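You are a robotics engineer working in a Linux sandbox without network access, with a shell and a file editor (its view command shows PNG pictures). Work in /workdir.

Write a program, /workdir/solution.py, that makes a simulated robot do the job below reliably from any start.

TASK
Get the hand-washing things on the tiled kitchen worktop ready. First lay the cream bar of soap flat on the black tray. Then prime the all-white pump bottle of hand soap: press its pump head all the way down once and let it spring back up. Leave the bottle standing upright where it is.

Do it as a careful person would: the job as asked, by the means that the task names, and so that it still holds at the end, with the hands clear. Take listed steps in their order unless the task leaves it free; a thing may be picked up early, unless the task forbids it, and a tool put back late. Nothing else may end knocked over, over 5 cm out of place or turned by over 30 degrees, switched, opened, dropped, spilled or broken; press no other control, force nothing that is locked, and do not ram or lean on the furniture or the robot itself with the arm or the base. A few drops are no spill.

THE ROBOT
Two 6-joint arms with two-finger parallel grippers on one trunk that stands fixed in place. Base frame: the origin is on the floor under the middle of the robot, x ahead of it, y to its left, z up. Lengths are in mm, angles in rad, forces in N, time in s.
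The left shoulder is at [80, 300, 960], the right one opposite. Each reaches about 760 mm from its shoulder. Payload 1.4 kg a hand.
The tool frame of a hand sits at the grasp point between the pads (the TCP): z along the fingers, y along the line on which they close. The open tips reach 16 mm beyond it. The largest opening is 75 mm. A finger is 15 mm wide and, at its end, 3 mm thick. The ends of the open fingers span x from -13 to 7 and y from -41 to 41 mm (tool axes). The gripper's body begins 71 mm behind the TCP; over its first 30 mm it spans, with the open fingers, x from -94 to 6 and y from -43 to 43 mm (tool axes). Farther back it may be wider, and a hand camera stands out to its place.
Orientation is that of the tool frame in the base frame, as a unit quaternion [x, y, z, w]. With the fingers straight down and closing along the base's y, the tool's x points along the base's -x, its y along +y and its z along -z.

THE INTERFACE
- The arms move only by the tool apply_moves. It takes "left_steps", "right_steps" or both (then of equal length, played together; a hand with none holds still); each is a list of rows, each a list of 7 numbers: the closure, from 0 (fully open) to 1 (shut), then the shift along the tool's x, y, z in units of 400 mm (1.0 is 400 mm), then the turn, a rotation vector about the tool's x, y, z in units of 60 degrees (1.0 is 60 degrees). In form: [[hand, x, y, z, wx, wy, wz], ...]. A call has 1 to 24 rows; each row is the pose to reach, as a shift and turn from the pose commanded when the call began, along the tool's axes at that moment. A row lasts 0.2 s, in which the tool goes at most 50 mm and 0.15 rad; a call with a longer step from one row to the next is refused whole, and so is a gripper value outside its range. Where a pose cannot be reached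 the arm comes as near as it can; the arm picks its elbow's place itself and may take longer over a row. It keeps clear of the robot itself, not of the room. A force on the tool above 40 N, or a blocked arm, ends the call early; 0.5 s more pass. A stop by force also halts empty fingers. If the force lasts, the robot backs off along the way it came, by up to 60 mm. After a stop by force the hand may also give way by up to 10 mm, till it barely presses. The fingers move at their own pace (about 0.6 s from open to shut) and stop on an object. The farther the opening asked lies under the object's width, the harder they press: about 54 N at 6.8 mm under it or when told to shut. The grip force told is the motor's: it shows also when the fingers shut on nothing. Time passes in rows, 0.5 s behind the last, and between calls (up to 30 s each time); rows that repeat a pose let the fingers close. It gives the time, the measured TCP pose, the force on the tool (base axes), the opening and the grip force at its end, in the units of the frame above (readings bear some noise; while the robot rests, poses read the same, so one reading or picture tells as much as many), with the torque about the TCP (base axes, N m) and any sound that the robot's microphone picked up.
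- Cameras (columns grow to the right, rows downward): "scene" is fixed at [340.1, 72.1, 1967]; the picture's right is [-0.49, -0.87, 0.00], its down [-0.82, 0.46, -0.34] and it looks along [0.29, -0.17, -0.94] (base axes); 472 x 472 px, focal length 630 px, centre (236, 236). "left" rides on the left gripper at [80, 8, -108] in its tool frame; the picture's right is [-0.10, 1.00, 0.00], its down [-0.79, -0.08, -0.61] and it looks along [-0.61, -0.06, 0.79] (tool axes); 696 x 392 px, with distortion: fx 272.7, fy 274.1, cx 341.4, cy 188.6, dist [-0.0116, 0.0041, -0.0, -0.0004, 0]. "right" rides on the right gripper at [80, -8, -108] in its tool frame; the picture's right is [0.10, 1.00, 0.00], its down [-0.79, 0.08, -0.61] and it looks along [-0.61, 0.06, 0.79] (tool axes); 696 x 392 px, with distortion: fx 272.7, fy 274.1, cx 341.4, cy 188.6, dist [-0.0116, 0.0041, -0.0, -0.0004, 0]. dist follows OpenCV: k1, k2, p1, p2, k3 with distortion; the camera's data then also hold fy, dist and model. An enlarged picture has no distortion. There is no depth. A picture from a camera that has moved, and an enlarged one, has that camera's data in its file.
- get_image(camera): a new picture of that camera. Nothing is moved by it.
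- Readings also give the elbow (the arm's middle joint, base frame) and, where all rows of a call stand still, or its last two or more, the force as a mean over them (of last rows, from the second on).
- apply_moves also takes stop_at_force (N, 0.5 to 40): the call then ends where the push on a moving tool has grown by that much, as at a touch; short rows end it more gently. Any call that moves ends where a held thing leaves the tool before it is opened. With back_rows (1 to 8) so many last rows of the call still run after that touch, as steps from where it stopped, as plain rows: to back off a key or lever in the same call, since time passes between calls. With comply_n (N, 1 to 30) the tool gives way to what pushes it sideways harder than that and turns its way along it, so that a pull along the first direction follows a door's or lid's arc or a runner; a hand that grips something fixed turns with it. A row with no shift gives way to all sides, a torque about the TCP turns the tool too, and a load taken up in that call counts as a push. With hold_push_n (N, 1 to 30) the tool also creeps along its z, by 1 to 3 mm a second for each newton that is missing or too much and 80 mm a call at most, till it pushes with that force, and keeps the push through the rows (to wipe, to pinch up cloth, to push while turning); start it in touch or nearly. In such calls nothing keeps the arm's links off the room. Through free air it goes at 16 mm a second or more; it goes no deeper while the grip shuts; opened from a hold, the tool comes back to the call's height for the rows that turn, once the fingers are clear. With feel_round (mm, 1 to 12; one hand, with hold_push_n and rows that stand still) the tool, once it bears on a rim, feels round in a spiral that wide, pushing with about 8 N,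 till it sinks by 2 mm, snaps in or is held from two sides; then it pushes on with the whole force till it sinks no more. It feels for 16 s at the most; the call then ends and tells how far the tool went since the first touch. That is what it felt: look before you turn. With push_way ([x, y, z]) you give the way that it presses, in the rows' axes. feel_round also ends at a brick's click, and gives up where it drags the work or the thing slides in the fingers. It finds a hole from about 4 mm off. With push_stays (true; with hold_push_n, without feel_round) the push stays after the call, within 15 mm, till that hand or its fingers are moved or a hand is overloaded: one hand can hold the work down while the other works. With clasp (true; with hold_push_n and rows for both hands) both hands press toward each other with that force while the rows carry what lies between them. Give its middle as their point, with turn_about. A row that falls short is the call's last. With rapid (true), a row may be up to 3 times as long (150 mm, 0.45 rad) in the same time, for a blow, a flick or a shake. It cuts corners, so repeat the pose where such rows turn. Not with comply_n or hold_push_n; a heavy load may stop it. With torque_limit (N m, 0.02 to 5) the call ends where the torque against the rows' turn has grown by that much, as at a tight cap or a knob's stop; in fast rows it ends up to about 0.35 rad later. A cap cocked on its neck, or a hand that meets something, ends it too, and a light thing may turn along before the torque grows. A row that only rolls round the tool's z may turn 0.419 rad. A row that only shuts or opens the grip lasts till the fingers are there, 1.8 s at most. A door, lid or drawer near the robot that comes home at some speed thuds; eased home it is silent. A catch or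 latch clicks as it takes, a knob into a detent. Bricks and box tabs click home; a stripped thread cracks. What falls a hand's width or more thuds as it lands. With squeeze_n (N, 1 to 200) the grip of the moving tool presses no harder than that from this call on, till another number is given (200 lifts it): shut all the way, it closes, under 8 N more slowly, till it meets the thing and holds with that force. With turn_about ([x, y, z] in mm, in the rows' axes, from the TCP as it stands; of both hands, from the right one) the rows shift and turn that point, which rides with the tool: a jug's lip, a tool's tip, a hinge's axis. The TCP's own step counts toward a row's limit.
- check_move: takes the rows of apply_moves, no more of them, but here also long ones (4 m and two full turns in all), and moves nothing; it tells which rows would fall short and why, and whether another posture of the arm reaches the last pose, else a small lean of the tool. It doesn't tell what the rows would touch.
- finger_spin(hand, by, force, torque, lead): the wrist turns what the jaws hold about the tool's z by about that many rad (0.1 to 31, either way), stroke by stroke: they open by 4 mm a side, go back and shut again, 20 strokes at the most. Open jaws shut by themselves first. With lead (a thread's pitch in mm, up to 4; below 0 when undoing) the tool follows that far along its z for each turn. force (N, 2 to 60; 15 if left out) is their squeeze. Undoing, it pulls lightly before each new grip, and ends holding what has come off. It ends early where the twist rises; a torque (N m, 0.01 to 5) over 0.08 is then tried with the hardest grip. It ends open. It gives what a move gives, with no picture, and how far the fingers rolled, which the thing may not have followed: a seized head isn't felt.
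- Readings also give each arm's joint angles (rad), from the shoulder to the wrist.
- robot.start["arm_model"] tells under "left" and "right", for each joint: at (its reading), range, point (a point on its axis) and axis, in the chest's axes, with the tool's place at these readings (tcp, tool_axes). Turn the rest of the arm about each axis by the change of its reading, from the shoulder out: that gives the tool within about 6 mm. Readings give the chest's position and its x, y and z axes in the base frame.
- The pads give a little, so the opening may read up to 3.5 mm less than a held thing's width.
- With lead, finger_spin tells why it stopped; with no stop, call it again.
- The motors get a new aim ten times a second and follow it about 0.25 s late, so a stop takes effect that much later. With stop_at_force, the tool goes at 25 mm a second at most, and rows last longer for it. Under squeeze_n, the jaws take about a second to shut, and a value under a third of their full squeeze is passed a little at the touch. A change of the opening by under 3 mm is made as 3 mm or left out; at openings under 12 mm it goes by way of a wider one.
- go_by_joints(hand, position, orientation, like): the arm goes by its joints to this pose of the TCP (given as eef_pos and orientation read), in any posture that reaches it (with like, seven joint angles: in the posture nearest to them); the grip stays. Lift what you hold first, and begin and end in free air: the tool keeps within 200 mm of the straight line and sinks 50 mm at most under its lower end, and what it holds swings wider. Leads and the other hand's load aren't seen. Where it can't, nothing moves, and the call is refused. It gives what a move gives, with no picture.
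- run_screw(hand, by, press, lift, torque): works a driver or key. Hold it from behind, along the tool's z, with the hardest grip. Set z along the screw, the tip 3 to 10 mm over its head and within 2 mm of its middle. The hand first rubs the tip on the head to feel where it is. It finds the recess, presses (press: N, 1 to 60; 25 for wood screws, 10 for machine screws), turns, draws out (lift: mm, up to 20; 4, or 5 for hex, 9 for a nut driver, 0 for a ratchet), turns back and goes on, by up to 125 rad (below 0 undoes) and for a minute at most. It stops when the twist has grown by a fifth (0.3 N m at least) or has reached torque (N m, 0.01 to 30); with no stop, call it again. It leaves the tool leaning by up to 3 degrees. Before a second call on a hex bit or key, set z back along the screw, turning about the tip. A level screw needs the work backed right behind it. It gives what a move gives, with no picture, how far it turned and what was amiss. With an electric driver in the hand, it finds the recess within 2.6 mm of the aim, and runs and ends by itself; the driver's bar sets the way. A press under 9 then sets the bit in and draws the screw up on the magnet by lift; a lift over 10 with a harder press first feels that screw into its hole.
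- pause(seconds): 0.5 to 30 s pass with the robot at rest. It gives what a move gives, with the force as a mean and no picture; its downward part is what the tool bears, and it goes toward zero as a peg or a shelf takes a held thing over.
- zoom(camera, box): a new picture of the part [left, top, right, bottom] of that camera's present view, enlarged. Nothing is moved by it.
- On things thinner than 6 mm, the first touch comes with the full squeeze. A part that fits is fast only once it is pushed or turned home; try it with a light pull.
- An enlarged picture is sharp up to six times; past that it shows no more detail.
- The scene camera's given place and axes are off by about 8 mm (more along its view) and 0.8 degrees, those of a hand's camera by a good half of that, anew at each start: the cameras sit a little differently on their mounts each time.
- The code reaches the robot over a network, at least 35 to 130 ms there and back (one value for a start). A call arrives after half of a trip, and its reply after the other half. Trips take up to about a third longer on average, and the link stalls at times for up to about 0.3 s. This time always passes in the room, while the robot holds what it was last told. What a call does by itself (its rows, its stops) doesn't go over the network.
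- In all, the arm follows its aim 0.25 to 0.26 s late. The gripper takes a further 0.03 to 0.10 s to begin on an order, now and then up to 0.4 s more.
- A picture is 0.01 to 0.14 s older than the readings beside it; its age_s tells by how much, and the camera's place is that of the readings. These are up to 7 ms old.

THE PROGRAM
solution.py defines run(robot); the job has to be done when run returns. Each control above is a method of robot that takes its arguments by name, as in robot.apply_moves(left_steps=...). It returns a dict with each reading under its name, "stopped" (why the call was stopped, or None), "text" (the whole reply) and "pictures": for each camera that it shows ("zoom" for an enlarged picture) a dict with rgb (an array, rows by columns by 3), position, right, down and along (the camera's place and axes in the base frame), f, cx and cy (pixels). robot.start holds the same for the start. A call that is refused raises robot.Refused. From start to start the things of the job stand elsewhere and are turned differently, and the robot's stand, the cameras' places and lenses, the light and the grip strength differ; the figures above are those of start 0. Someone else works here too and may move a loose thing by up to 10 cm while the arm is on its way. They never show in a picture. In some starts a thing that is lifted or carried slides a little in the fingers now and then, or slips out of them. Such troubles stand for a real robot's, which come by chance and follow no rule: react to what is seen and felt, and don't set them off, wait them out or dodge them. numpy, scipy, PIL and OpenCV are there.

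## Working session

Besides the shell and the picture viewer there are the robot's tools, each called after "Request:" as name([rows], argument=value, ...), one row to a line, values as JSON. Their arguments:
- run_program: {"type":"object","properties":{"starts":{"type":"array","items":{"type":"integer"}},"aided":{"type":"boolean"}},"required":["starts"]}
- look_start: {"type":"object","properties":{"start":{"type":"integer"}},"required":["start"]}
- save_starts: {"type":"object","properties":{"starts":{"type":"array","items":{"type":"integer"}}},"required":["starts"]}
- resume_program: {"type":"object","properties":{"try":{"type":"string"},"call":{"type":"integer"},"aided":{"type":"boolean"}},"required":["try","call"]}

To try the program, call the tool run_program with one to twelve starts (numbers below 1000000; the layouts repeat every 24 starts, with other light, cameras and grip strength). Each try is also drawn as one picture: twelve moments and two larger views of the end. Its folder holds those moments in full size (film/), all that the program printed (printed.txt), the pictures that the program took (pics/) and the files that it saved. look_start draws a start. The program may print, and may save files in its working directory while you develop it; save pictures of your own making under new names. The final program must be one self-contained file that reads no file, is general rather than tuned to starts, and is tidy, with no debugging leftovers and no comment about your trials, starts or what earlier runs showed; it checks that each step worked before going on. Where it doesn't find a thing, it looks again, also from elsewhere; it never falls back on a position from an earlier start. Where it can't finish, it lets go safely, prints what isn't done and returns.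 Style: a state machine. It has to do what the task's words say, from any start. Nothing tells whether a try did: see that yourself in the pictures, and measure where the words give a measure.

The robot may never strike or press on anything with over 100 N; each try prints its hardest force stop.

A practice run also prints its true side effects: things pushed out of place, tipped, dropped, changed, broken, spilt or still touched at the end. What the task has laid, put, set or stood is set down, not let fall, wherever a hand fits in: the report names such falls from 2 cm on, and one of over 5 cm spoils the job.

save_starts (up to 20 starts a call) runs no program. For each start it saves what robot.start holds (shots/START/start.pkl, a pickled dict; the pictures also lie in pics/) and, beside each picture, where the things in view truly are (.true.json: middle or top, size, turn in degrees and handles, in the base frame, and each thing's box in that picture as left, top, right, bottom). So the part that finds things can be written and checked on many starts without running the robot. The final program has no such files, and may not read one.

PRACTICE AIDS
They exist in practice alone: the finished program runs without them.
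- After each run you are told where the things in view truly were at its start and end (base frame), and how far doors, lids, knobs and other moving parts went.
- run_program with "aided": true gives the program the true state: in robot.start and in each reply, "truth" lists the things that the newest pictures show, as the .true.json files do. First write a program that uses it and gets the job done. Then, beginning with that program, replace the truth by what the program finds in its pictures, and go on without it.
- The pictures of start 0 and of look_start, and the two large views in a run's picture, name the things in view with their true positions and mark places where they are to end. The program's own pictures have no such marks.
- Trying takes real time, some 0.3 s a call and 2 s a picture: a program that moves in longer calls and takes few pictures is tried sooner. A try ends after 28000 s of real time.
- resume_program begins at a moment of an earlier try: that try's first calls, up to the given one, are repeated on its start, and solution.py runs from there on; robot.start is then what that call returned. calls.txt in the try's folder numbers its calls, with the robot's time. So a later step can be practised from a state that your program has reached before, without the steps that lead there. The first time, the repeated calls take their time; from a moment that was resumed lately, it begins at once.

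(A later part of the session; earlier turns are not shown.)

Request:
run_program(starts=[120,121,122,123,124,125,127,130])

```text
start 120: the program ran to its end; ended at 246 s after 165 calls; force stops 0; side effects: none; picture: runs/046_start120/film.png
truly, at the start (base frame, mm): bar of soap middle [654.0, 75.0, 892.0], turned -56.0 degrees; tea tray top [729.0, -204.0, 885.0], turned 86.0 degrees; hand soap pump middle [732.0, -162.0, 1050.0], slid to -0.0 (shut 0.0, open 13.0); left burner knob middle [507.0, -430.0, 780.0], turned to -0.0 degrees (shut 0.0, open 150.0); rear burner knob middle [507.0, -430.0, 700.0], turned to 0.0 degrees (shut 0.0, open 150.0); lacquer tray middle [729.0, -204.0, 889.0], turned 86.0 degrees; hand soap bottle middle [732.0, -154.0, 957.0], turned -3.0 degrees; chopstick drawer middle [702.0, -61.0, 767.0], slid to 0.0 (shut 0.0, open 400.0); right sink cupboard door middle [523.0, 448.0, 505.0], turned to 0.0 degrees (shut 0.0, open 100.0); fish grill drawer middle [602.0, -655.0, 704.0], slid to 0.0 (shut 0.0, open 320.0)
truly, at the end (base frame, mm): bar of soap middle [692.0, -301.0, 897.0], turned -2.0 degrees; tea tray top [729.0, -204.0, 885.0], turned 86.0 degrees; hand soap pump middle [732.0, -162.0, 1050.0], slid to -0.0 (shut 0.0, open 13.0); left burner knob middle [507.0, -430.0, 780.0], turned to -0.0 degrees (shut 0.0, open 150.0); rear burner knob middle [507.0, -430.0, 700.0], turned to 0.0 degrees (shut 0.0, open 150.0); lacquer tray middle [729.0, -204.0, 889.0], turned 86.0 degrees; hand soap bottle middle [733.0, -154.0, 957.0], turned -3.0 degrees
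truly, parts that move: hand soap pump slides from 0 (shut) to 13 (open) mm: -0 at the start, -0 to 1.5 on the way, -0 at the end; left burner knob turns from 0 (shut) to 150 (open) degrees: -0 at the start, -0 to -0 on the way, -0 at the end; rear burner knob turns from 0 (shut) to 150 (open) degrees: 0 at the start, 0 to 0 on the way, 0 at the end; chopstick drawer slides from 0 (shut) to 400 (open) mm: 0 at the start, 0 to 0 on the way, 0 at the end; right sink cupboard door turns from 0 (shut) to 100 (open) degrees: 0 at the start, 0 to 0 on the way, 0 at the end; fish grill drawer slides from 0 (shut) to 320 (open) mm: 0 at the start, 0 to 0 on the way, 0 at the end
pick: the soap has been moved

start 121: the program ran to its end; ended at 160 s after 113 calls; force stops 0; side effects: none; picture: runs/046_start121/film.png
truly, at the start (base frame, mm): bar of soap middle [548.0, 132.0, 893.0], turned -11.0 degrees; tea tray top [726.0, -115.0, 885.0], turned -106.0 degrees; hand soap pump middle [715.0, -155.0, 1050.0], slid to -0.0 (shut 0.0, open 13.0); left burner knob middle [507.0, -430.0, 780.0], turned to -0.0 degrees (shut 0.0, open 150.0); rear burner knob middle [507.0, -430.0, 700.0], turned to -0.0 degrees (shut 0.0, open 150.0); hand soap bottle middle [712.0, -163.0, 957.0], turned 164.0 degrees; lacquer tray middle [726.0, -115.0, 889.0], turned -106.0 degrees; chopstick drawer middle [702.0, -61.0, 767.0], slid to 0.0 (shut 0.0, open 400.0); right sink cupboard door middle [523.0, 448.0, 505.0], turned to 0.0 degrees (shut 0.0, open 100.0); fish grill drawer middle [602.0, -655.0, 704.0], slid to 0.0 (shut 0.0, open 320.0)
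truly, at the end (base frame, mm): bar of soap middle [714.0, -44.0, 897.0], turned 10.0 degrees; tea tray top [726.0, -115.0, 885.0], turned -106.0 degrees; hand soap pump middle [715.0, -155.0, 1050.0], slid to -0.0 (shut 0.0, open 13.0); left burner knob middle [507.0, -430.0, 780.0], turned to -0.0 degrees (shut 0.0, open 150.0); rear burner knob middle [507.0, -430.0, 700.0], turned to -0.0 degrees (shut 0.0, open 150.0); hand soap bottle middle [712.0, -163.0, 957.0], turned 164.0 degrees; lacquer tray middle [726.0, -115.0, 889.0], turned -106.0 degrees
truly, parts that move: hand soap pump slides from 0 (shut) to 13 (open) mm: -0 at the start, -0 to 2.4 on the way, -0 at the end; left burner knob turns from 0 (shut) to 150 (open) degrees: -0 at the start, -0 to -0 on the way, -0 at the end; rear burner knob turns from 0 (shut) to 150 (open) degrees: -0 at the start, -0 to -0 on the way, -0 at the end; chopstick drawer slides from 0 (shut) to 400 (open) mm: 0 at the start, 0 to 0 on the way, 0 at the end; right sink cupboard door turns from 0 (shut) to 100 (open) degrees: 0 at the start, 0 to 0 on the way, 0 at the end; fish grill drawer slides from 0 (shut) to 320 (open) mm: 0 at the start, 0 to 0 on the way, 0 at the end

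start 122: the program ran to its end; ended at 181 s after 122 calls; force stops 0; side effects: none; picture: runs/046_start122/film.png
truly, at the start (base frame, mm): bar of soap middle [627.0, 86.0, 892.0], turned -134.0 degrees; tea tray top [636.0, -260.0, 886.0], turned -77.0 degrees; hand soap pump middle [646.0, -301.0, 1051.0], slid to -0.0 (shut 0.0, open 13.0); left burner knob middle [507.0, -430.0, 780.0], turned to 0.0 degrees (shut 0.0, open 150.0); lacquer tray middle [636.0, -260.0, 890.0], turned -77.0 degrees; rear burner knob middle [507.0, -430.0, 700.0], turned to -0.0 degrees (shut 0.0, open 150.0); hand soap bottle middle [647.0, -309.0, 957.0], turned -167.0 degrees; chopstick drawer middle [702.0, -61.0, 767.0], slid to 0.0 (shut 0.0, open 400.0); right sink cupboard door middle [523.0, 448.0, 505.0], turned to 0.0 degrees (shut 0.0, open 100.0)
truly, at the end (base frame, mm): bar of soap middle [651.0, -156.0, 897.0], turned -166.0 degrees; tea tray top [636.0, -260.0, 886.0], turned -77.0 degrees; hand soap pump middle [646.0, -301.0, 1051.0], slid to -0.0 (shut 0.0, open 13.0); left burner knob middle [507.0, -430.0, 780.0], turned to 0.0 degrees (shut 0.0, open 150.0); hand soap bottle middle [648.0, -309.0, 957.0], turned -167.0 degrees; lacquer tray middle [636.0, -260.0, 890.0], turned -77.0 degrees; rear burner knob middle [507.0, -430.0, 700.0], turned to -0.0 degrees (shut 0.0, open 150.0)
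truly, parts that move: hand soap pump slides from 0 (shut) to 13 (open) mm: -0 at the start, -0 to 2 on the way, -0 at the end; left burner knob turns from 0 (shut) to 150 (open) degrees: 0 at the start, 0 to 0 on the way, 0 at the end; rear burner knob turns from 0 (shut) to 150 (open) degrees: -0 at the start, -0 to -0 on the way, -0 at the end; chopstick drawer slides from 0 (shut) to 400 (open) mm: 0 at the start, 0 to 0 on the way, 0 at the end; right sink cupboard door turns from 0 (shut) to 100 (open) degrees: 0 at the start, 0 to 0 on the way, 0 at the end; fish grill drawer slides from 0 (shut) to 320 (open) mm: 0 at the start, 0 to 0 on the way, 0 at the end; right burner knob turns from 0 (shut) to 150 (open) degrees: -0 at the start, -0 to -0 on the way, -0 at the end

start 123: the program crashed; ended at 16 s after 27 calls; force stops 0; side effects: none; picture: runs/046_start123/film.png
truly, at the start (base frame, mm): bar of soap middle [633.0, 73.0, 892.0], turned 159.0 degrees; tea tray top [655.0, -214.0, 885.0], turned -99.0 degrees; hand soap pump middle [648.0, -255.0, 1050.0], slid to -0.0 (shut 0.0, open 13.0); left burner knob middle [507.0, -430.0, 780.0], turned to -0.0 degrees (shut 0.0, open 150.0); rear burner knob middle [507.0, -430.0, 700.0], turned to 0.0 degrees (shut 0.0, open 150.0); hand soap bottle middle [647.0, -263.0, 957.0], turned 171.0 degrees; lacquer tray middle [655.0, -214.0, 889.0], turned -99.0 degrees; chopstick drawer middle [702.0, -61.0, 767.0], slid to 0.0 (shut 0.0, open 400.0); right sink cupboard door middle [523.0, 448.0, 505.0], turned to 0.0 degrees (shut 0.0, open 100.0)
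truly, at the end (base frame, mm): bar of soap middle [633.0, 73.0, 892.0], turned 159.0 degrees; tea tray top [655.0, -214.0, 885.0], turned -99.0 degrees; hand soap pump middle [648.0, -255.0, 1050.0], slid to -0.0 (shut 0.0, open 13.0); left burner knob middle [507.0, -430.0, 780.0], turned to -0.0 degrees (shut 0.0, open 150.0); hand soap bottle middle [647.0, -263.0, 957.0], turned 171.0 degrees; lacquer tray middle [655.0, -214.0, 889.0], turned -99.0 degrees; rear burner knob middle [507.0, -430.0, 700.0], turned to 0.0 degrees (shut 0.0, open 150.0); chopstick drawer middle [702.0, -61.0, 767.0], slid to 0.0 (shut 0.0, open 400.0)
truly, parts that move: hand soap pump slides from 0 (shut) to 13 (open) mm: -0 at the start, -0 to -0 on the way, -0 at the end; left burner knob turns from 0 (shut) to 150 (open) degrees: -0 at the start, -0 to -0 on the way, -0 at the end; rear burner knob turns from 0 (shut) to 150 (open) degrees: 0 at the start, 0 to 0 on the way, 0 at the end; chopstick drawer slides from 0 (shut) to 400 (open) mm: 0 at the start, 0 to 0 on the way, 0 at the end; right sink cupboard door turns from 0 (shut) to 100 (open) degrees: 0 at the start, 0 to 0 on the way, 0 at the end
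survey: no upright bottle is in sight
Traceback (most recent call last):
  File "solution.py", line 1763, in run
    Job(robot).run()
    ~~~~~~~~~~~~~~^^
  File "solution.py", line 1456, in run
    state = state()
  File "solution.py", line 1514, in search
    self.retire()
    ~~~~~~~~~~~^^
  File "solution.py", line 1730, in retire
    arm.move(*([arm.home] if arm.pose()[0] < FRONT - 50 else find_route(arm, self.layout, arm.home)))
                                                             ~~~~~~~~~~^^^^^^^^^^^^^^^^^^^^^^^^^^^^
  File "solution.py", line 1023, in find_route
    least_gap = min(layout.clearance(arm, np.array([start, goal]), balls, LOW_THINGS).min(), 0) - 1
                    ^^^^^^^^^^^^^^^^
AttributeError: 'NoneType' object has no attribute 'clearance'

start 124: the program ran to its end; ended at 129 s after 95 calls; force stops 0; side effects: none; picture: runs/046_start124/film.png
truly, at the start (base frame, mm): bar of soap middle [648.0, 49.0, 892.0], turned 23.0 degrees; tea tray top [637.0, -198.0, 886.0], turned -61.0 degrees; hand soap pump middle [658.0, -234.0, 1051.0], slid to -0.0 (shut 0.0, open 13.0); left burner knob middle [507.0, -430.0, 780.0], turned to -0.0 degrees (shut 0.0, open 150.0); rear burner knob middle [507.0, -430.0, 700.0], turned to -0.0 degrees (shut 0.0, open 150.0); lacquer tray middle [637.0, -198.0, 890.0], turned -61.0 degrees; hand soap bottle middle [662.0, -242.0, 957.0], turned -150.0 degrees; chopstick drawer middle [702.0, -61.0, 767.0], slid to 0.0 (shut 0.0, open 400.0); right sink cupboard door middle [523.0, 448.0, 505.0], turned to 0.0 degrees (shut 0.0, open 100.0); fish grill drawer middle [602.0, -655.0, 704.0], slid to 0.0 (shut 0.0, open 320.0)
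truly, at the end (base frame, mm): bar of soap middle [571.0, -158.0, 898.0], turned -42.0 degrees; tea tray top [637.0, -198.0, 886.0], turned -60.0 degrees; hand soap pump middle [658.0, -234.0, 1051.0], slid to -0.0 (shut 0.0, open 13.0); left burner knob middle [507.0, -430.0, 780.0], turned to -0.0 degrees (shut 0.0, open 150.0); hand soap bottle middle [662.0, -241.0, 957.0], turned -151.0 degrees; lacquer tray middle [637.0, -198.0, 890.0], turned -60.0 degrees; rear burner knob middle [507.0, -430.0, 700.0], turned to -0.0 degrees (shut 0.0, open 150.0)
truly, parts that move: hand soap pump slides from 0 (shut) to 13 (open) mm: -0 at the start, -0 to 1.7 on the way, -0 at the end; left burner knob turns from 0 (shut) to 150 (open) degrees: -0 at the start, -0 to -0 on the way, -0 at the end; rear burner knob turns from 0 (shut) to 150 (open) degrees: -0 at the start, -0 to -0 on the way, -0 at the end; chopstick drawer slides from 0 (shut) to 400 (open) mm: 0 at the start, 0 to 0 on the way, 0 at the end; right sink cupboard door turns from 0 (shut) to 100 (open) degrees: 0 at the start, 0 to 0 on the way, 0 at the end; fish grill drawer slides from 0 (shut) to 320 (open) mm: 0 at the start, 0 to 0 on the way, 0 at the end

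start 125: the program ran to its end; ended at 148 s after 112 calls; force stops 0; side effects: none; picture: runs/046_start125/film.png
truly, at the start (base frame, mm): bar of soap middle [551.0, 111.0, 893.0], turned 147.0 degrees; tea tray top [652.0, -134.0, 886.0], turned 30.0 degrees; hand soap pump middle [689.0, -113.0, 1051.0], slid to -0.0 (shut 0.0, open 13.0); left burner knob middle [507.0, -430.0, 780.0], turned to 0.0 degrees (shut 0.0, open 150.0); rear burner knob middle [507.0, -430.0, 700.0], turned to -0.0 degrees (shut 0.0, open 150.0); lacquer tray middle [652.0, -134.0, 890.0], turned 30.0 degrees; hand soap bottle middle [695.0, -109.0, 957.0], turned -60.0 degrees; chopstick drawer middle [702.0, -61.0, 767.0], slid to 0.0 (shut 0.0, open 400.0); right sink cupboard door middle [523.0, 448.0, 505.0], turned to 0.0 degrees (shut 0.0, open 100.0)
truly, at the end (base frame, mm): bar of soap middle [544.0, -155.0, 898.0], turned 131.0 degrees; tea tray top [652.0, -134.0, 886.0], turned 30.0 degrees; hand soap pump middle [688.0, -113.0, 1051.0], slid to -0.0 (shut 0.0, open 13.0); left burner knob middle [507.0, -430.0, 780.0], turned to 0.0 degrees (shut 0.0, open 150.0); rear burner knob middle [507.0, -430.0, 700.0], turned to -0.0 degrees (shut 0.0, open 150.0); lacquer tray middle [652.0, -134.0, 890.0], turned 30.0 degrees; hand soap bottle middle [695.0, -109.0, 957.0], turned -60.0 degrees
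truly, parts that move: hand soap pump slides from 0 (shut) to 13 (open) mm: -0 at the start, -0 to 0.9 on the way, -0 at the end; left burner knob turns from 0 (shut) to 150 (open) degrees: 0 at the start, 0 to 0 on the way, 0 at the end; rear burner knob turns from 0 (shut) to 150 (open) degrees: -0 at the start, -0 to -0 on the way, -0 at the end; chopstick drawer slides from 0 (shut) to 400 (open) mm: 0 at the start, 0 to 0 on the way, 0 at the end; right sink cupboard door turns from 0 (shut) to 100 (open) degrees: 0 at the start, 0 to 0 on the way, 0 at the end; fish grill drawer slides from 0 (shut) to 320 (open) mm: 0 at the start, 0 to 0 on the way, 0 at the end
aim: the tray or the bottle has been moved

start 127: the program ran to its end; ended at 199 s after 132 calls; force stops 0; side effects: none; picture: runs/046_start127/film.png
truly, at the start (base frame, mm): bar of soap middle [662.0, 118.0, 892.0], turned -5.0 degrees; tea tray top [701.0, -107.0, 885.0], turned -91.0 degrees; hand soap pump middle [700.0, -149.0, 1050.0], slid to -0.0 (shut 0.0, open 13.0); left burner knob middle [507.0, -430.0, 780.0], turned to -0.0 degrees (shut 0.0, open 150.0); rear burner knob middle [507.0, -430.0, 700.0], turned to -0.0 degrees (shut 0.0, open 150.0); hand soap bottle middle [700.0, -157.0, 957.0], turned 179.0 degrees; lacquer tray middle [701.0, -107.0, 889.0], turned -91.0 degrees; chopstick drawer middle [702.0, -61.0, 767.0], slid to 0.0 (shut 0.0, open 400.0); right sink cupboard door middle [523.0, 448.0, 505.0], turned to 0.0 degrees (shut 0.0, open 100.0); fish grill drawer middle [602.0, -655.0, 704.0], slid to 0.0 (shut 0.0, open 320.0)
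truly, at the end (base frame, mm): bar of soap middle [666.0, -17.0, 897.0], turned -25.0 degrees; tea tray top [701.0, -107.0, 885.0], turned -91.0 degrees; hand soap pump middle [701.0, -149.0, 1050.0], slid to -0.0 (shut 0.0, open 13.0); left burner knob middle [507.0, -430.0, 780.0], turned to -0.0 degrees (shut 0.0, open 150.0); rear burner knob middle [507.0, -430.0, 700.0], turned to -0.0 degrees (shut 0.0, open 150.0); hand soap bottle middle [700.0, -157.0, 957.0], turned 179.0 degrees; lacquer tray middle [701.0, -107.0, 889.0], turned -91.0 degrees
truly, parts that move: hand soap pump slides from 0 (shut) to 13 (open) mm: -0 at the start, -0 to 1.5 on the way, -0 at the end; left burner knob turns from 0 (shut) to 150 (open) degrees: -0 at the start, -0 to -0 on the way, -0 at the end; rear burner knob turns from 0 (shut) to 150 (open) degrees: -0 at the start, -0 to -0 on the way, -0 at the end; chopstick drawer slides from 0 (shut) to 400 (open) mm: 0 at the start, 0 to 0 on the way, 0 at the end; right sink cupboard door turns from 0 (shut) to 100 (open) degrees: 0 at the start, 0 to 0 on the way, 0 at the end; fish grill drawer slides from 0 (shut) to 320 (open) mm: 0 at the start, 0 to 0 on the way, 0 at the end
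pick: the soap has been moved

start 130: the program ran to its end; ended at 184 s after 125 calls; force stops 0; side effects: none; picture: runs/046_start130/film.png
truly, at the start (base frame, mm): bar of soap middle [688.0, 63.0, 892.0], turned 122.0 degrees; hand soap pump middle [657.0, -245.0, 1050.0], slid to -0.0 (shut 0.0, open 13.0); left burner knob middle [507.0, -430.0, 780.0], turned to -0.0 degrees (shut 0.0, open 150.0); rear burner knob middle [507.0, -430.0, 700.0], turned to -0.0 degrees (shut 0.0, open 150.0); hand soap bottle middle [654.0, -237.0, 957.0], turned 21.0 degrees; lacquer tray middle [672.0, -284.0, 889.0], turned 111.0 degrees; chopstick drawer middle [702.0, -61.0, 767.0], slid to 0.0 (shut 0.0, open 400.0); right sink cupboard door middle [523.0, 448.0, 505.0], turned to 0.0 degrees (shut 0.0, open 100.0); fish grill drawer middle [602.0, -655.0, 704.0], slid to 0.0 (shut 0.0, open 320.0)
truly, at the end (base frame, mm): bar of soap middle [676.0, -354.0, 897.0], turned -154.0 degrees; tea tray top [672.0, -284.0, 885.0], turned 111.0 degrees; hand soap pump middle [657.0, -245.0, 1050.0], slid to -0.0 (shut 0.0, open 13.0); left burner knob middle [507.0, -430.0, 780.0], turned to -0.0 degrees (shut 0.0, open 150.0); hand soap bottle middle [654.0, -237.0, 957.0], turned 21.0 degrees; lacquer tray middle [672.0, -284.0, 889.0], turned 111.0 degrees; rear burner knob middle [507.0, -430.0, 700.0], turned to -0.0 degrees (shut 0.0, open 150.0)
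truly, parts that move: hand soap pump slides from 0 (shut) to 13 (open) mm: -0 at the start, -0 to 1.8 on the way, -0 at the end; left burner knob turns from 0 (shut) to 150 (open) degrees: -0 at the start, -0 to -0 on the way, -0 at the end; rear burner knob turns from 0 (shut) to 150 (open) degrees: -0 at the start, -0 to -0 on the way, -0 at the end; chopstick drawer slides from 0 (shut) to 400 (open) mm: 0 at the start, 0 to 0 on the way, 0 at the end; right sink cupboard door turns from 0 (shut) to 100 (open) degrees: 0 at the start, 0 to 0 on the way, 0 at the end; fish grill drawer slides from 0 (shut) to 320 (open) mm: 0 at the start, 0 to 0 on the way, 0 at the end
```

```bash
cd /workdir; ls; wc -l parts/*.py; ls runs | tail -20; ls runs/046_start123 runs/046_start123/pics; cat runs/046_start123/printed.txt
```

```text
__pycache__
build.sh
dev.py
drag.py
exp_drag.py
exp_look.py
final.py
kin.py
main.py
parts
parts_push
pics
reg.py
runs
shots
solution.py
start0
tools
view
xp.py
  218 parts/p1_base.py
  327 parts/p2_vision.py
  127 parts/p3_tiles.py
  249 parts/p4_arm.py
  379 parts/p5_plan.py
  478 parts/p6_job.py
 1778 total
043_start8
043_start9
044_start14
044_start8
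045_start12
045_start13
045_start14
045_start20
045_start23
045_start6
045_start8
045_start9
046_start120
046_start121
046_start122
046_start123
046_start124
046_start125
046_start127
046_start130
runs/046_start123:
calls.txt
film
film.png
pics
printed.txt
solution.py

runs/046_start123/pics:
000_left.json
000_left.png
000_right.json
000_right.png
000_scene.json
000_scene.png
003_left.json
003_left.png
005_right.json
005_right.png
006_scene.json
006_scene.png
007_zoom.json
007_zoom.png
008_scene.json
008_scene.png
009_zoom.json
009_zoom.png
010_zoom.json
010_zoom.png
011_zoom.json
011_zoom.png
012_zoom.json
012_zoom.png
013_zoom.json
013_zoom.png
014_zoom.json
014_zoom.png
015_zoom.json
015_zoom.png
016_zoom.json
016_zoom.png
017_zoom.json
017_zoom.png
020_left.json
020_left.png
021_zoom.json
021_zoom.png
022_zoom.json
022_zoom.png
023_zoom.json
023_zoom.png
025_left.json
025_left.png
026_zoom.json
026_zoom.png
027_zoom.json
027_zoom.png
028_zoom.json
028_zoom.png
survey: no upright bottle is in sight
Traceback (most recent call last):
  File "solution.py", line 1763, in run
    Job(robot).run()
    ~~~~~~~~~~~~~~^^
  File "solution.py", line 1456, in run
    state = state()
  File "solution.py", line 1514, in search
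    self.retire()
    ~~~~~~~~~~~^^
  File "solution.py", line 1730, in retire
    arm.move(*([arm.home] if arm.pose()[0] < FRONT - 50 else find_route(arm, self.layout, arm.home)))
                                                             ~~~~~~~~~~^^^^^^^^^^^^^^^^^^^^^^^^^^^^
  File "solution.py", line 1023, in find_route
    least_gap = min(layout.clearance(arm, np.array([start, goal]), balls, LOW_THINGS).min(), 0) - 1
                    ^^^^^^^^^^^^^^^^
AttributeError: 'NoneType' object has no attribute 'clearance'
```

```bash
cd /workdir; cat parts/p1*.py parts/p2*.py
```

```text
"""Lay the bar of soap flat on the tray, then prime the pump bottle with one full stroke.

Places are kept in the frame of the overhead camera. Each arm is tied to that frame by
finding the worktop's tile pattern in its own camera. Lengths are in mm, angles in rad.
"""
import copy
import itertools
from dataclasses import dataclass

import cv2
import numpy as np
from scipy.optimize import least_squares, minimize
from scipy.spatial.transform import Rotation

DEG = np.pi / 180
UP = np.array([0.0, 0.0, 1.0])

# The worktop and the things on it.
TOP = 880.0
FRONT = 520.0
BACK = 1000.0
SOAP_HALF = np.array([37.5, 24.0])
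SOAP_HEIGHT = 24.0
SOAP_CORNER = 10.0
SOAP_WEIGHT = 0.8
TRAY_HALF = np.array([150.0, 100.0])
TRAY_CORNER = 18.0
TRAY_FLOOR = TOP + 5
TRAY_RIM = TOP + 18
TRAY_WALL = 6.0
BOTTLE_HALF = np.array([25.0, 25.0])
BOTTLE_HEIGHT = 120.0
PUMP_HEIGHT = 172.0
PUMP_RADIUS = 11.5
SPOUT = 45.0
PUMP_STROKE = 13.0
HEAD = TRAY_FLOOR + PUMP_HEIGHT
TOUCH_FORCE = 2.5
PRESS_FORCE = 25.0
PRESS_OPENING = 8.0

# The arm: links from the shoulder to the wrist, and places in the tool frame.
LINKS = np.array([[0.0, 0.0, 264.0], [-60.0, 0.0, 245.0], [0.0, 0.0, 74.0]])
SHOULDER = np.array([20.0, 0.0, 0.0])
WRIST_TO_TCP = np.array([44.0, 0.0, 166.0])
STIFFNESS = np.array([80e3, 80e3, 80e3, 10e3, 10e3, 10e3])  # N mm / rad
PLAY = np.radians([0.22, 0.87, 0.5, 0.37, 0.2, 0.22])  # how far friction keeps a joint behind its aim
LEAST_BEND = 0.34  # a straighter arm truly reaches no farther, and strays from its readings
SAG = 0.1  # the empty hand hangs as if it bore so many newtons
TIP = np.array([3.0, 0.0, 16.0])
UNDERSIDE = 7.0  # the x of the fingers' flat side
TAPER = 0.17  # the slope of a finger's outer side near its tip
OPENING = 75.0


class Trouble(Exception):
    """A step did not work out."""


class NotInSight(Trouble):
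    """A thing was not found."""


class OutOfReach(Trouble):
    """No arm can get at a thing."""


# ---------------------------------------------------------------- geometry

def turn(axis, angle):
    """Rotation matrices about the x (0), y (1) or z (2) axis."""
    angle = np.asarray(angle, float)
    i, j = (axis + 1) % 3, (axis + 2) % 3
    R = np.zeros(angle.shape + (3, 3))
    R[..., axis, axis] = 1
    R[..., i, i] = R[..., j, j] = np.cos(angle)
    R[..., j, i] = np.sin(angle)
    R[..., i, j] = -np.sin(angle)
    return R


def apply(R, v):
    return np.einsum('...ij,...j->...i', R, v)


def transposed(R):
    return np.swapaxes(R, -1, -2)


def matrix(rotvec):
    rotvec = np.asarray(rotvec, float)
    return Rotation.from_rotvec(rotvec.reshape(-1, 3)).as_matrix().reshape(rotvec.shape + (3,))


def rotvec(R):
    return Rotation.from_matrix(R.reshape(-1, 3, 3)).as_rotvec().reshape(R.shape[:-1])


def attitude(heading, tilt, roll=0.0):
    """Tool axes for fingers that lean by tilt from straight down toward heading."""
    return turn(2, heading) @ turn(1, np.pi - np.asarray(tilt)) @ turn(2, roll)


def level(heading):
    """The level unit vector with this heading."""
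    heading = np.asarray(heading, float)
    return np.stack([np.cos(heading), np.sin(heading), 0 * heading], -1)


def half_turns(angle):
    """The angle less whole half turns, between -90 and 90 degrees."""
    return (angle + np.pi / 2) % np.pi - np.pi / 2


def combinations(*values):
    """All combinations of the values, as one flat array for each."""
    return [a.ravel() for a in np.meshgrid(*values, indexing='ij')]


def local(place, points):
    """Level coordinates of points along and across a thing at place = (x, y, yaw)."""
    place = np.asarray(place, float)
    d = points[..., :2] - place[..., :2]
    c, s = np.cos(place[..., 2]), np.sin(place[..., 2])
    return np.stack([c * d[..., 0] + s * d[..., 1], c * d[..., 1] - s * d[..., 0]], -1)


def placed(place, points):
    """Points given relative to a thing at place = (x, y, yaw), in the base frame."""
    place = np.asarray(place, float)
    return apply(turn(2, place[..., 2]), points) + place * [1, 1, 0]


def outside(uv, half, corner):
    """Signed distance from a rectangle with rounded corners."""
    d = np.abs(uv) - half + corner
    return np.linalg.norm(np.maximum(d, 0), axis=-1) + np.minimum(d.max(-1), 0) - corner


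def outline(half, corner, z=0.0, steps=4):
    """Corner points of a level rectangle with rounded corners."""
    arcs = []
    for k, sign in enumerate(([1, 1], [-1, 1], [-1, -1], [1, -1])):
        arc = corner * level((k + np.linspace(0, 1, steps)) * np.pi / 2)
        arcs.append(arc + np.r_[(half - corner) * sign, z])
    return np.concatenate(arcs)


class Kinematics:
    """Closed-form model of one arm; all joint angles are zero when it points straight up."""
    JOINTS = [0, 1, 3, 4, 5, 6]
    ZERO = np.array([0, 0, 0, 0, np.pi / 2, 0])
    STRAIGHT = np.arctan2(-LINKS[1, 0], LINKS[1, 2])

    def __init__(self, start, hand):
        model = start['arm_model'][hand]
        mirror = np.sign(model['axis'][0][2])
        self.sign = np.array([mirror, 1, 1, 1, mirror, mirror])
        self.base = np.r_[model['point'][0][:2], model['point'][1][2]] + start['chest position']
        ends = [self.angles(end) for end in np.transpose(model['range'])]
        self.low, self.high = np.min(ends, 0), np.max(ends, 0)
        self.low[2] = self.STRAIGHT + LEAST_BEND

    def angles(self, readings):
        return (np.asarray(readings)[self.JOINTS] - self.ZERO) * self.sign

    def chain(self, q):
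        """Tool place and axes, and a point on each joint's axis with its direction."""
        yaw = turn(2, q[..., 0])
        points = [np.broadcast_to(self.base, q.shape[:-1] + (3,)), self.base + yaw @ SHOULDER]
        for link, pitch in zip(LINKS, np.moveaxis(np.cumsum(q[..., 1:4], -1), -1, 0)):
            frame = yaw @ turn(1, pitch)
            points.append(points[-1] + frame @ link)
        R = frame @ turn(0, q[..., 4]) @ turn(2, q[..., 5])
        axes = [yaw[..., 2]] + 3 * [yaw[..., 1]] + [frame[..., 0], R[..., 2]]
        return points[-1] + R @ WRIST_TO_TCP, R, np.stack(points + points[-1:], -2), np.stack(axes, -2)

    def forward(self, q):
        return self.chain(q)[:2]

    def jacobian(self, q, point=np.zeros(3)):
        p, R, points, axes = self.chain(q)
        lever = (p + apply(R, point))[..., None, :] - points
        return transposed(np.concatenate([np.cross(axes, lever), axes], -1))

    def inverse(self, p, R):
        """Joint angles for a tool pose, with the elbow up; straight where it is too far."""
        wrist = p - R @ WRIST_TO_TCP - self.base
        yaw = np.arctan2(wrist[..., 1], wrist[..., 0])
        M = turn(2, -yaw) @ R
        pitch = np.arctan2(M[..., 0, 2], M[..., 2, 2]) % (2 * np.pi)
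        swing = -np.arcsin(np.clip(M[..., 1, 2], -1, 1))
        roll = np.arctan2(M[..., 1, 0], M[..., 1, 1])
        out = np.hypot(wrist[..., 0], wrist[..., 1]) - SHOULDER[0] - LINKS[2, 2] * np.sin(pitch)
        rise = wrist[..., 2] - LINKS[2, 2] * np.cos(pitch)
        upper, fore = np.linalg.norm(LINKS[:2], axis=1)
        bend = np.arccos(np.clip((out ** 2 + rise ** 2 - upper ** 2 - fore ** 2) / (2 * upper * fore), -1, 1))
        shoulder = np.arctan2(out, rise) - np.arctan2(fore * np.sin(bend), upper + fore * np.cos(bend))
        elbow = bend + self.STRAIGHT
        return np.stack([yaw, shoulder, elbow, pitch - shoulder - elbow, swing, roll], -1)

    def bent(self, q):
        """The posture with the elbow kept from straight and the hand's height and attitude as they are."""
        return q + np.multiply.outer(np.maximum(self.low[2] - q[..., 2], 0), [0, -0.49, 1, -0.51, 0, 0])

    def give(self, q, force, point=TIP):
        """How far the soft joints' aims have to lead for this point of the hand to push upward with this force."""
        return self.jacobian(q, point)[..., 2, :] * np.asarray(force)[..., None] / STIFFNESS

    def slack(self, q):
        """How far the joints are from their limits."""
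        return np.minimum(q - self.low, self.high - q).min(-1)

    def bearing(self, p):
        return np.arctan2(p[..., 1] - self.base[1], p[..., 0] - self.base[0])

    def distance(self, p):
        return np.linalg.norm(p[..., :2] - self.base[:2], axis=-1)


# ---------------------------------------------------------------- pictures

NO_BALLS = np.zeros((0, 4))


def blur(image, sigma):
    return cv2.GaussianBlur(image, (0, 0), sigma)


def detail(image, seen, fine, coarse):
    """What a plan shows between two sizes of grain, where it is seen."""
    weight = seen.astype(np.float32)
    a, b = (blur(image * weight, size) / np.maximum(blur(weight, size), 1e-3) for size in (fine, coarse))
    return (a - b) * weight


def sample(image, uv):
    """The image's values at these pixel places."""
    flat = np.reshape(uv, (-1, 2)).astype(np.float32)
    maps = np.resize(flat, (-(-len(flat) // 256), 256, 2))
    values = cv2.remap(image, maps, None, cv2.INTER_LINEAR, borderMode=cv2.BORDER_REPLICATE)
    return values.reshape((-1,) + image.shape[2:])[:len(flat)].reshape(uv.shape[:-1] + image.shape[2:])


class View:
    """A picture with its camera. Its tones are brightness, blueness and redness, as logarithms."""

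    def __init__(self, picture):
        r, g, b = np.moveaxis(np.log(picture['rgb'].astype(np.float32) + 12), -1, 0)
        self.tones = np.dstack([(r + g) / 2, b - (r + g) / 2, r - g])
        self.size = np.array(r.shape[::-1])
        self.p = np.array(picture['position'], float)
        self.R = Rotation.from_matrix(np.c_[picture['right'], picture['down'], picture['along']]).as_matrix()
        self.focal = np.array([picture['f'], picture.get('fy', picture['f'])])
        self.centre = np.array([picture['cx'], picture['cy']]) - 0.5
        self.k1, self.k2 = picture.get('dist', (0, 0))[:2]
        self.hidden = None

    def moved(self, p, R):
        view = copy.copy(self)
        view.p, view.R = p, R
        return view

    def behind(self, balls):
        """The view without what these balls (x, y, z, radius) hide."""
        view = copy.copy(self)
        view.hidden = np.zeros(self.tones.shape[:2], np.float32)
        depths = (balls[:, :3] - self.p) @ self.R[:, 2]
        for (u, v), radius, depth in zip(self.project(balls[:, :3]), balls[:, 3], depths):
            if depth > radius:
                cv2.circle(view.hidden, (round(u), round(v)), round(self.focal[0] * radius / depth), 1, -1)
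        return view

    def stretch(self, xy):
        r2 = np.minimum((xy ** 2).sum(-1, keepdims=True), 4)
        return 1 + self.k1 * r2 + self.k2 * r2 ** 2

    def project(self, points):
        d = (points - self.p) @ self.R
        xy = d[..., :2] / np.maximum(d[..., 2:], 1)
        return xy * self.stretch(xy) * self.focal + self.centre

    def ray(self, uv):
        xy = (uv - self.centre) / self.focal
        xy = xy / self.stretch(xy)
        return np.concatenate([xy, np.ones_like(xy[..., :1])], -1) @ self.R.T

    def shows(self, uv):
        inside = ((uv > 1) & (uv < self.size - 2)).all(-1)
        return inside if self.hidden is None else inside & (sample(self.hidden, uv) == 0)

    def scale(self, point):
        """Pixels to a millimetre at this point."""
        return self.focal[0] / np.linalg.norm(point - self.p)

    def plan(self, points):
        """The tones at these points, and which of them are in view."""
        uv = self.project(points)
        return sample(self.tones, uv), self.shows(uv)


def ground(step, z):
    """A grid over the part of the worktop that matters."""
    x, y = np.meshgrid(np.arange(420, 1080, step), np.arange(-560, 440, step), indexing='ij')
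    return np.dstack([x, y, np.full(x.shape, z)])


def stencil(half, corner, yaw, step, grow=0.0):
    """The cells of a plan that a rounded rectangle covers, grown by some millimetres."""
    n = int((np.hypot(*half) + 30) / step)
    cells = np.dstack(np.meshgrid(*2 * [np.arange(-n, n + 1) * step], indexing='ij'))
    return (outside(local([0, 0, yaw], cells), half, corner) < grow).astype(np.float32)


def mean_under(image, mask):
    return cv2.filter2D(image, -1, mask / mask.sum(), borderType=cv2.BORDER_REPLICATE)


def peaks(scores, points, yaws, count, apart):
    """The best (score, place) pairs in plans of scores, one plan for each yaw."""
    best, which = np.max(scores, 0), np.argmax(scores, 0)
    best[(points[..., 0] < FRONT) | (points[..., 0] > BACK)] = -np.inf
    places = []
    for _ in range(count):
        cell = np.unravel_index(best.argmax(), best.shape)
        places.append((best[cell], np.r_[points[cell][:2], yaws[which[cell]]]))
        best[np.linalg.norm(points - points[cell], axis=-1) < apart] = -np.inf
    return places


# ---------------------------------------------------------------- finding things

def block(half, corner, low, high, bevel):
    """The corner points of an upright block with rounded edges."""
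    rings = []
    for angle in np.radians([0, 45, 90]):
        inset, rise = bevel * (1 - np.cos(angle)), bevel * (1 - np.sin(angle))
        rings += [outline(half - inset, max(corner - inset, 0), z) for z in (low + rise, high - rise)]
    return np.concatenate(rings)


def drum(radius, low, high):
    return np.concatenate([outline(np.full(2, radius), radius, z, steps=6) for z in (low, high)])


SOAP_SHAPE = [block(SOAP_HALF, SOAP_CORNER, 0, SOAP_HEIGHT, 9)]
TRAY_SHAPE = [outline(TRAY_HALF - 0.8, TRAY_CORNER, TRAY_RIM - TOP - 2)]
BOTTLE_SHAPE = [block(BOTTLE_HALF, 7, 0, BOTTLE_HEIGHT, 5), drum(PUMP_RADIUS, PUMP_HEIGHT - 11, PUMP_HEIGHT),
                drum(13.5, BOTTLE_HEIGHT + 10, BOTTLE_HEIGHT + 24)]
NEAR_BOTTLE_SHAPE = [block(BOTTLE_HALF, 7, BOTTLE_HEIGHT - 45, BOTTLE_HEIGHT + 3, 7), *BOTTLE_SHAPE[1:],
                     drum(4, BOTTLE_HEIGHT, PUMP_HEIGHT - 5), drum(4, 0, SPOUT - 7)[:, ::-1] + (PUMP_HEIGHT - 5) * UP]


def shares(shape):
    """How many points stand for the outline of each part: more for the larger ones."""
    sizes = np.array([np.linalg.norm(np.ptp(part, axis=0)) for part in shape])
    return np.round((64 + 32 * len(shape)) * sizes / sizes.sum()).astype(int)


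def silhouette(view, shape, place, base):
    """Pixels along the outline of a thing made of convex parts, and their outward normals."""
    hulls = []
    for part in shape:
        corners = view.project(placed(place, part) + base * UP).astype(np.float32)
        corners = cv2.convexHull(corners, clockwise=False)[:, 0]
        sides = np.roll(corners, -1, 0) - corners
        lengths = np.linalg.norm(sides, axis=1) + 1e-6
        hulls.append((corners, sides, lengths, sides[:, ::-1] * [1, -1] / lengths[:, None]))
    points, normals = [], []
    for hull, count in zip(hulls, shares(shape)):
        corners, sides, lengths, outward = hull
        ends = np.cumsum(lengths)
        along = (np.arange(count) + 0.5) / count * ends[-1]
        k = np.searchsorted(ends, along)
        uv = corners[k] + sides[k] * (1 - (ends[k] - along) / lengths[k])[:, None]
        seen = view.shows(uv)
        for other in hulls:
            if other is not hull:
                seen &= ((uv[:, None] - other[0]) * other[3]).sum(-1).max(1) > 0
        points.append(uv[seen])
        normals.append(outward[k][seen])
    return np.concatenate(points), np.concatenate(normals)


def share_in_sight(view, shape, place, base):
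    """How much of a thing's outline the view would show."""
    return len(silhouette(view, shape, place, base)[0]) / shares(shape).sum()


def fit_outline(view, shape, guess, merit, spread, offsets=([0], [0], [0], [0]), gaps=(3.5, 1.2)):
    """The place and base height at which the outline has most merit, and that merit.

    The search begins at the guess (x, y, yaw, base height) with all combinations of the offsets.
    merit(deep, inner, outer) judges the tones across the outline, at a coarse and then at a fine gap.
    """
    spread = np.array(spread, float)
    free = np.flatnonzero(spread)
    scale = view.scale(guess[[0, 1, 3]])
    states = list(guess + np.transpose(combinations(*offsets)))
    for gap, keep, share in zip(gaps, (3, 1), (1.0, 0.3)):
        gap = max(gap * scale, 1.3)
        tones = blur(view.tones, gap / 1.5)

        def loss(step, start):
            state = start.copy()
            state[free] += step * spread[free] * share
            uv, normals = silhouette(view, shape, state[:3], state[3])
            if len(uv) < 20:
                return 0.0
            return -np.mean(merit(*sample(tones, uv + np.multiply.outer([-gap - 3.5 * scale, -gap, gap], normals))))

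        simplex = np.vstack([np.zeros(len(free)), np.eye(len(free))])
        fits = []
        for state in sorted(states, key=lambda s: loss(simplex[0], s))[:keep]:
            found = minimize(loss, simplex[0], (state,), 'Nelder-Mead',
                             options=dict(initial_simplex=simplex, xatol=0.06, fatol=1))
            state[free] += found.x * spread[free] * share
            fits.append((found.fun, state))
        least, state = min(fits, key=lambda fit: fit[0])
        states = [state]
    return state[:3], state[3], -least


def contrast(inner, outer):
    """How clearly two sets of tones differ, from 0 to 1."""
    return np.tanh(np.linalg.norm((inner - outer) * [5, 10, 10], axis=-1))


def tray_places(view):
    """Likely places of the tray: a dark rectangle with a bright surround."""
    points = ground(4.0, TRAY_RIM)
    tones, seen = view.plan(points)
    dark = np.where(seen, tones[..., 0] < np.percentile(tones[seen, 0], 85) - 0.85, 0.5).astype(np.float32)
    yaws = np.arange(0, 180, 4) * DEG
    scores = []
    for yaw in yaws:
        core, inner, outer = (stencil(TRAY_HALF, TRAY_CORNER, yaw, 4.0, grow) for grow in (-25, 0, 20))
        scores.append(mean_under(dark, core) + mean_under(dark, inner - core) - 2 * mean_under(dark, outer - inner))
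    return peaks(scores, points, yaws, 2, 80)


def fit_tray(view, guess, rise=0):
    """The tray's place near the guess, the height it seems to stand at, and a merit."""
    def merit(deep, inner, outer):
        return np.tanh((outer - inner)[:, 0])

    return fit_outline(view, TRAY_SHAPE, np.r_[guess, TOP], merit, (5, 5, 0.04, rise))


def tile_tones(view):
    """The usual brightness of the tiles, their usual blueness and that of the white ones."""
    tones = view.tones[::4, ::4].reshape(-1, 3)
    tones = tones[tones[:, 0] > np.percentile(tones[:, 0], 92) - 0.3]
    return np.median(tones[:, 0]), np.median(tones[:, 1]), np.percentile(tones[:, 1], 95)


def soap_places(view):
    """Likely places of the soap: a bright, even patch, as yellow as most tiles and with a darker edge."""
    bright, usual, _ = tile_tones(view)
    points = ground(2.0, TOP + SOAP_HEIGHT - 5)
    rows, columns = np.nonzero(view.shows(view.project(points)))
    points = points[rows.min():rows.max() + 1, columns.min():columns.max() + 1]
    tones, seen = view.plan(points)
    tones = blur(tones, 0.8)
    yaws = np.arange(0, 180, 15) * DEG
    scores = []
    for yaw in yaws:
        core, whole = (stencil(SOAP_HALF, SOAP_CORNER, yaw, 2.0, grow) for grow in (-4, 2))
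        mean = mean_under(tones, core)
        spread = np.sqrt(np.maximum(mean_under(tones ** 2, core) - mean ** 2, 0))
        shade = np.minimum(mean[..., 0] - mean_under(tones[..., 0], whole - core), 0.17)
        odd = np.maximum(np.abs(mean[..., 1] - usual + 0.02) - 0.08, 0) + np.maximum(bright - 0.1 - mean[..., 0], 0) / 2
        scores.append(0.2 * (shade - odd - mean_under(1 - seen.astype(np.float32), core)) - spread @ [0.1, 1, 0.5])
    return peaks(scores, points, yaws, 2, 50)


def fit_soap(view, guess, base, shift=5.0):
    """The soap's place near the guess, and a merit: a smooth top that darkens toward a clear outline."""
    def merit(deep, inner, outer):
        shade = (deep - inner) @ [1, 1, 0]
        uneven = (3 * np.maximum(shade - 0.55, 0)) ** 2 + ((inner[:, 1] - np.median(inner[:, 1])) / 0.2) ** 2
        return 0.4 * contrast(inner, outer) + 0.6 * np.tanh(10 * shade) - np.tanh(uneven)

    offsets = np.outer([shift, shift, 0.15], [-1, 0, 1])
    place, _, merit = fit_outline(view, SOAP_SHAPE, np.r_[guess, base], merit, (5, 5, 0.1, 0), (*offsets, [0]))
    top = np.dstack(np.broadcast_arrays(np.arange(-29.0, 30)[:, None], np.arange(-16, 17), base + SOAP_HEIGHT - 2))
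    tones, seen = view.plan(placed(place, top))
    return place, merit - 25 * np.abs(detail(tones[..., 1], seen, 1.2, 4)).sum() / max(seen.sum(), 1)


def bottle_places(view, tray):
    """Likely places of the bottle: a white upright block, looked for on the tray first."""
    bright, _, white = tile_tones(view)
    tones = blur(view.tones, 0.8)
    whiteness = np.exp(-(np.minimum(tones[..., 1] - white + 0.03, 0) / 0.09) ** 2) * (tones[..., 0] > bright - 0.8)
    points = ground(5.0, TRAY_FLOOR)
    ring = level(np.arange(10) * np.pi / 5)
    heights = np.linspace(0, BOTTLE_HEIGHT, 6)[:, None, None] * UP

    def white_at(offsets):
        uv = view.project(points[:, :, None] + offsets.reshape(-1, 3))
        return (sample(whiteness.astype(np.float32), uv) * view.shows(uv)).mean(-1)

    on_tray = outside(local(tray, points), TRAY_HALF, TRAY_CORNER) < -25
    score = white_at(heights + 20 * ring) - 0.6 * white_at(heights + 48 * ring) + 0.3 * on_tray
    return peaks([score], points, [0.0], 5, 60)


def fit_bottle(view, guess):
    """The bottle's place near the guess, and a merit: whiter or brighter than what lies behind."""
    def merit(deep, inner, outer):
        return np.tanh(np.maximum((inner - outer) @ [1, 4, 0], 0))

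    offsets = [-6, 0, 6], [-6, 0, 6], np.arange(0, 90, 15) * DEG, [0]
    place, _, merit = fit_outline(view, BOTTLE_SHAPE, np.r_[guess, TRAY_FLOOR], merit, (5, 5, 0.1, 0), offsets)
    return place, merit


def fit_pump(view, head, yaw):
    """The middle of the pump head's top as a hand's camera sees it near the given point, and a merit.

    The spout points across one of the sides of the bottle, which is turned by yaw.
    """
    scale, turns, sizes = view.scale(head), np.arange(4) * np.pi / 2, [1]
    for gap, reach in (2.0, 21), (1.2, 5), (0.8, 2):
        steps = np.arange(-reach, reach + 0.1, 0.6 * gap)
        tones, shifts = blur(view.tones, scale * gap / 2), np.transpose(combinations(steps, steps))
        trials = []
        for spout, size in itertools.product(yaw + turns, sizes):
            point = view.p + (head - view.p) / size
            uv, normals = silhouette(view, NEAR_BOTTLE_SHAPE, np.r_[point[:2], spout], point[2] - PUMP_HEIGHT)
            if len(uv) < 40:
                return head, 0.0
            uv = uv + scale * shifts[:, None]
            inner, outer = (sample(tones, uv + side * scale * gap * normals) for side in (-1, 1))
            odd = inner - np.median(inner, -2, keepdims=True)
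            odd[..., 0] = np.minimum(odd[..., 0] + 0.5, 0) / 2
            merits = ((contrast(inner, outer) - np.tanh((odd ** 2).sum(-1) / 0.15 ** 2)) * view.shows(uv)).mean(1)
            merits -= (shifts ** 2).sum(1) / 60 ** 2
            trials.append((merits.max(), spout, point, shifts[merits.argmax()]))
        merit, yaw, point, shift = max(trials, key=lambda trial: trial[0])
        ray = view.ray(view.project(point) + scale * shift)
        head = view.p + ray * np.linalg.norm(point - view.p) / np.linalg.norm(ray)
        turns, sizes = np.array([-0.07, 0, 0.07]), [0.96, 1, 1.04]
    return head, merit
```

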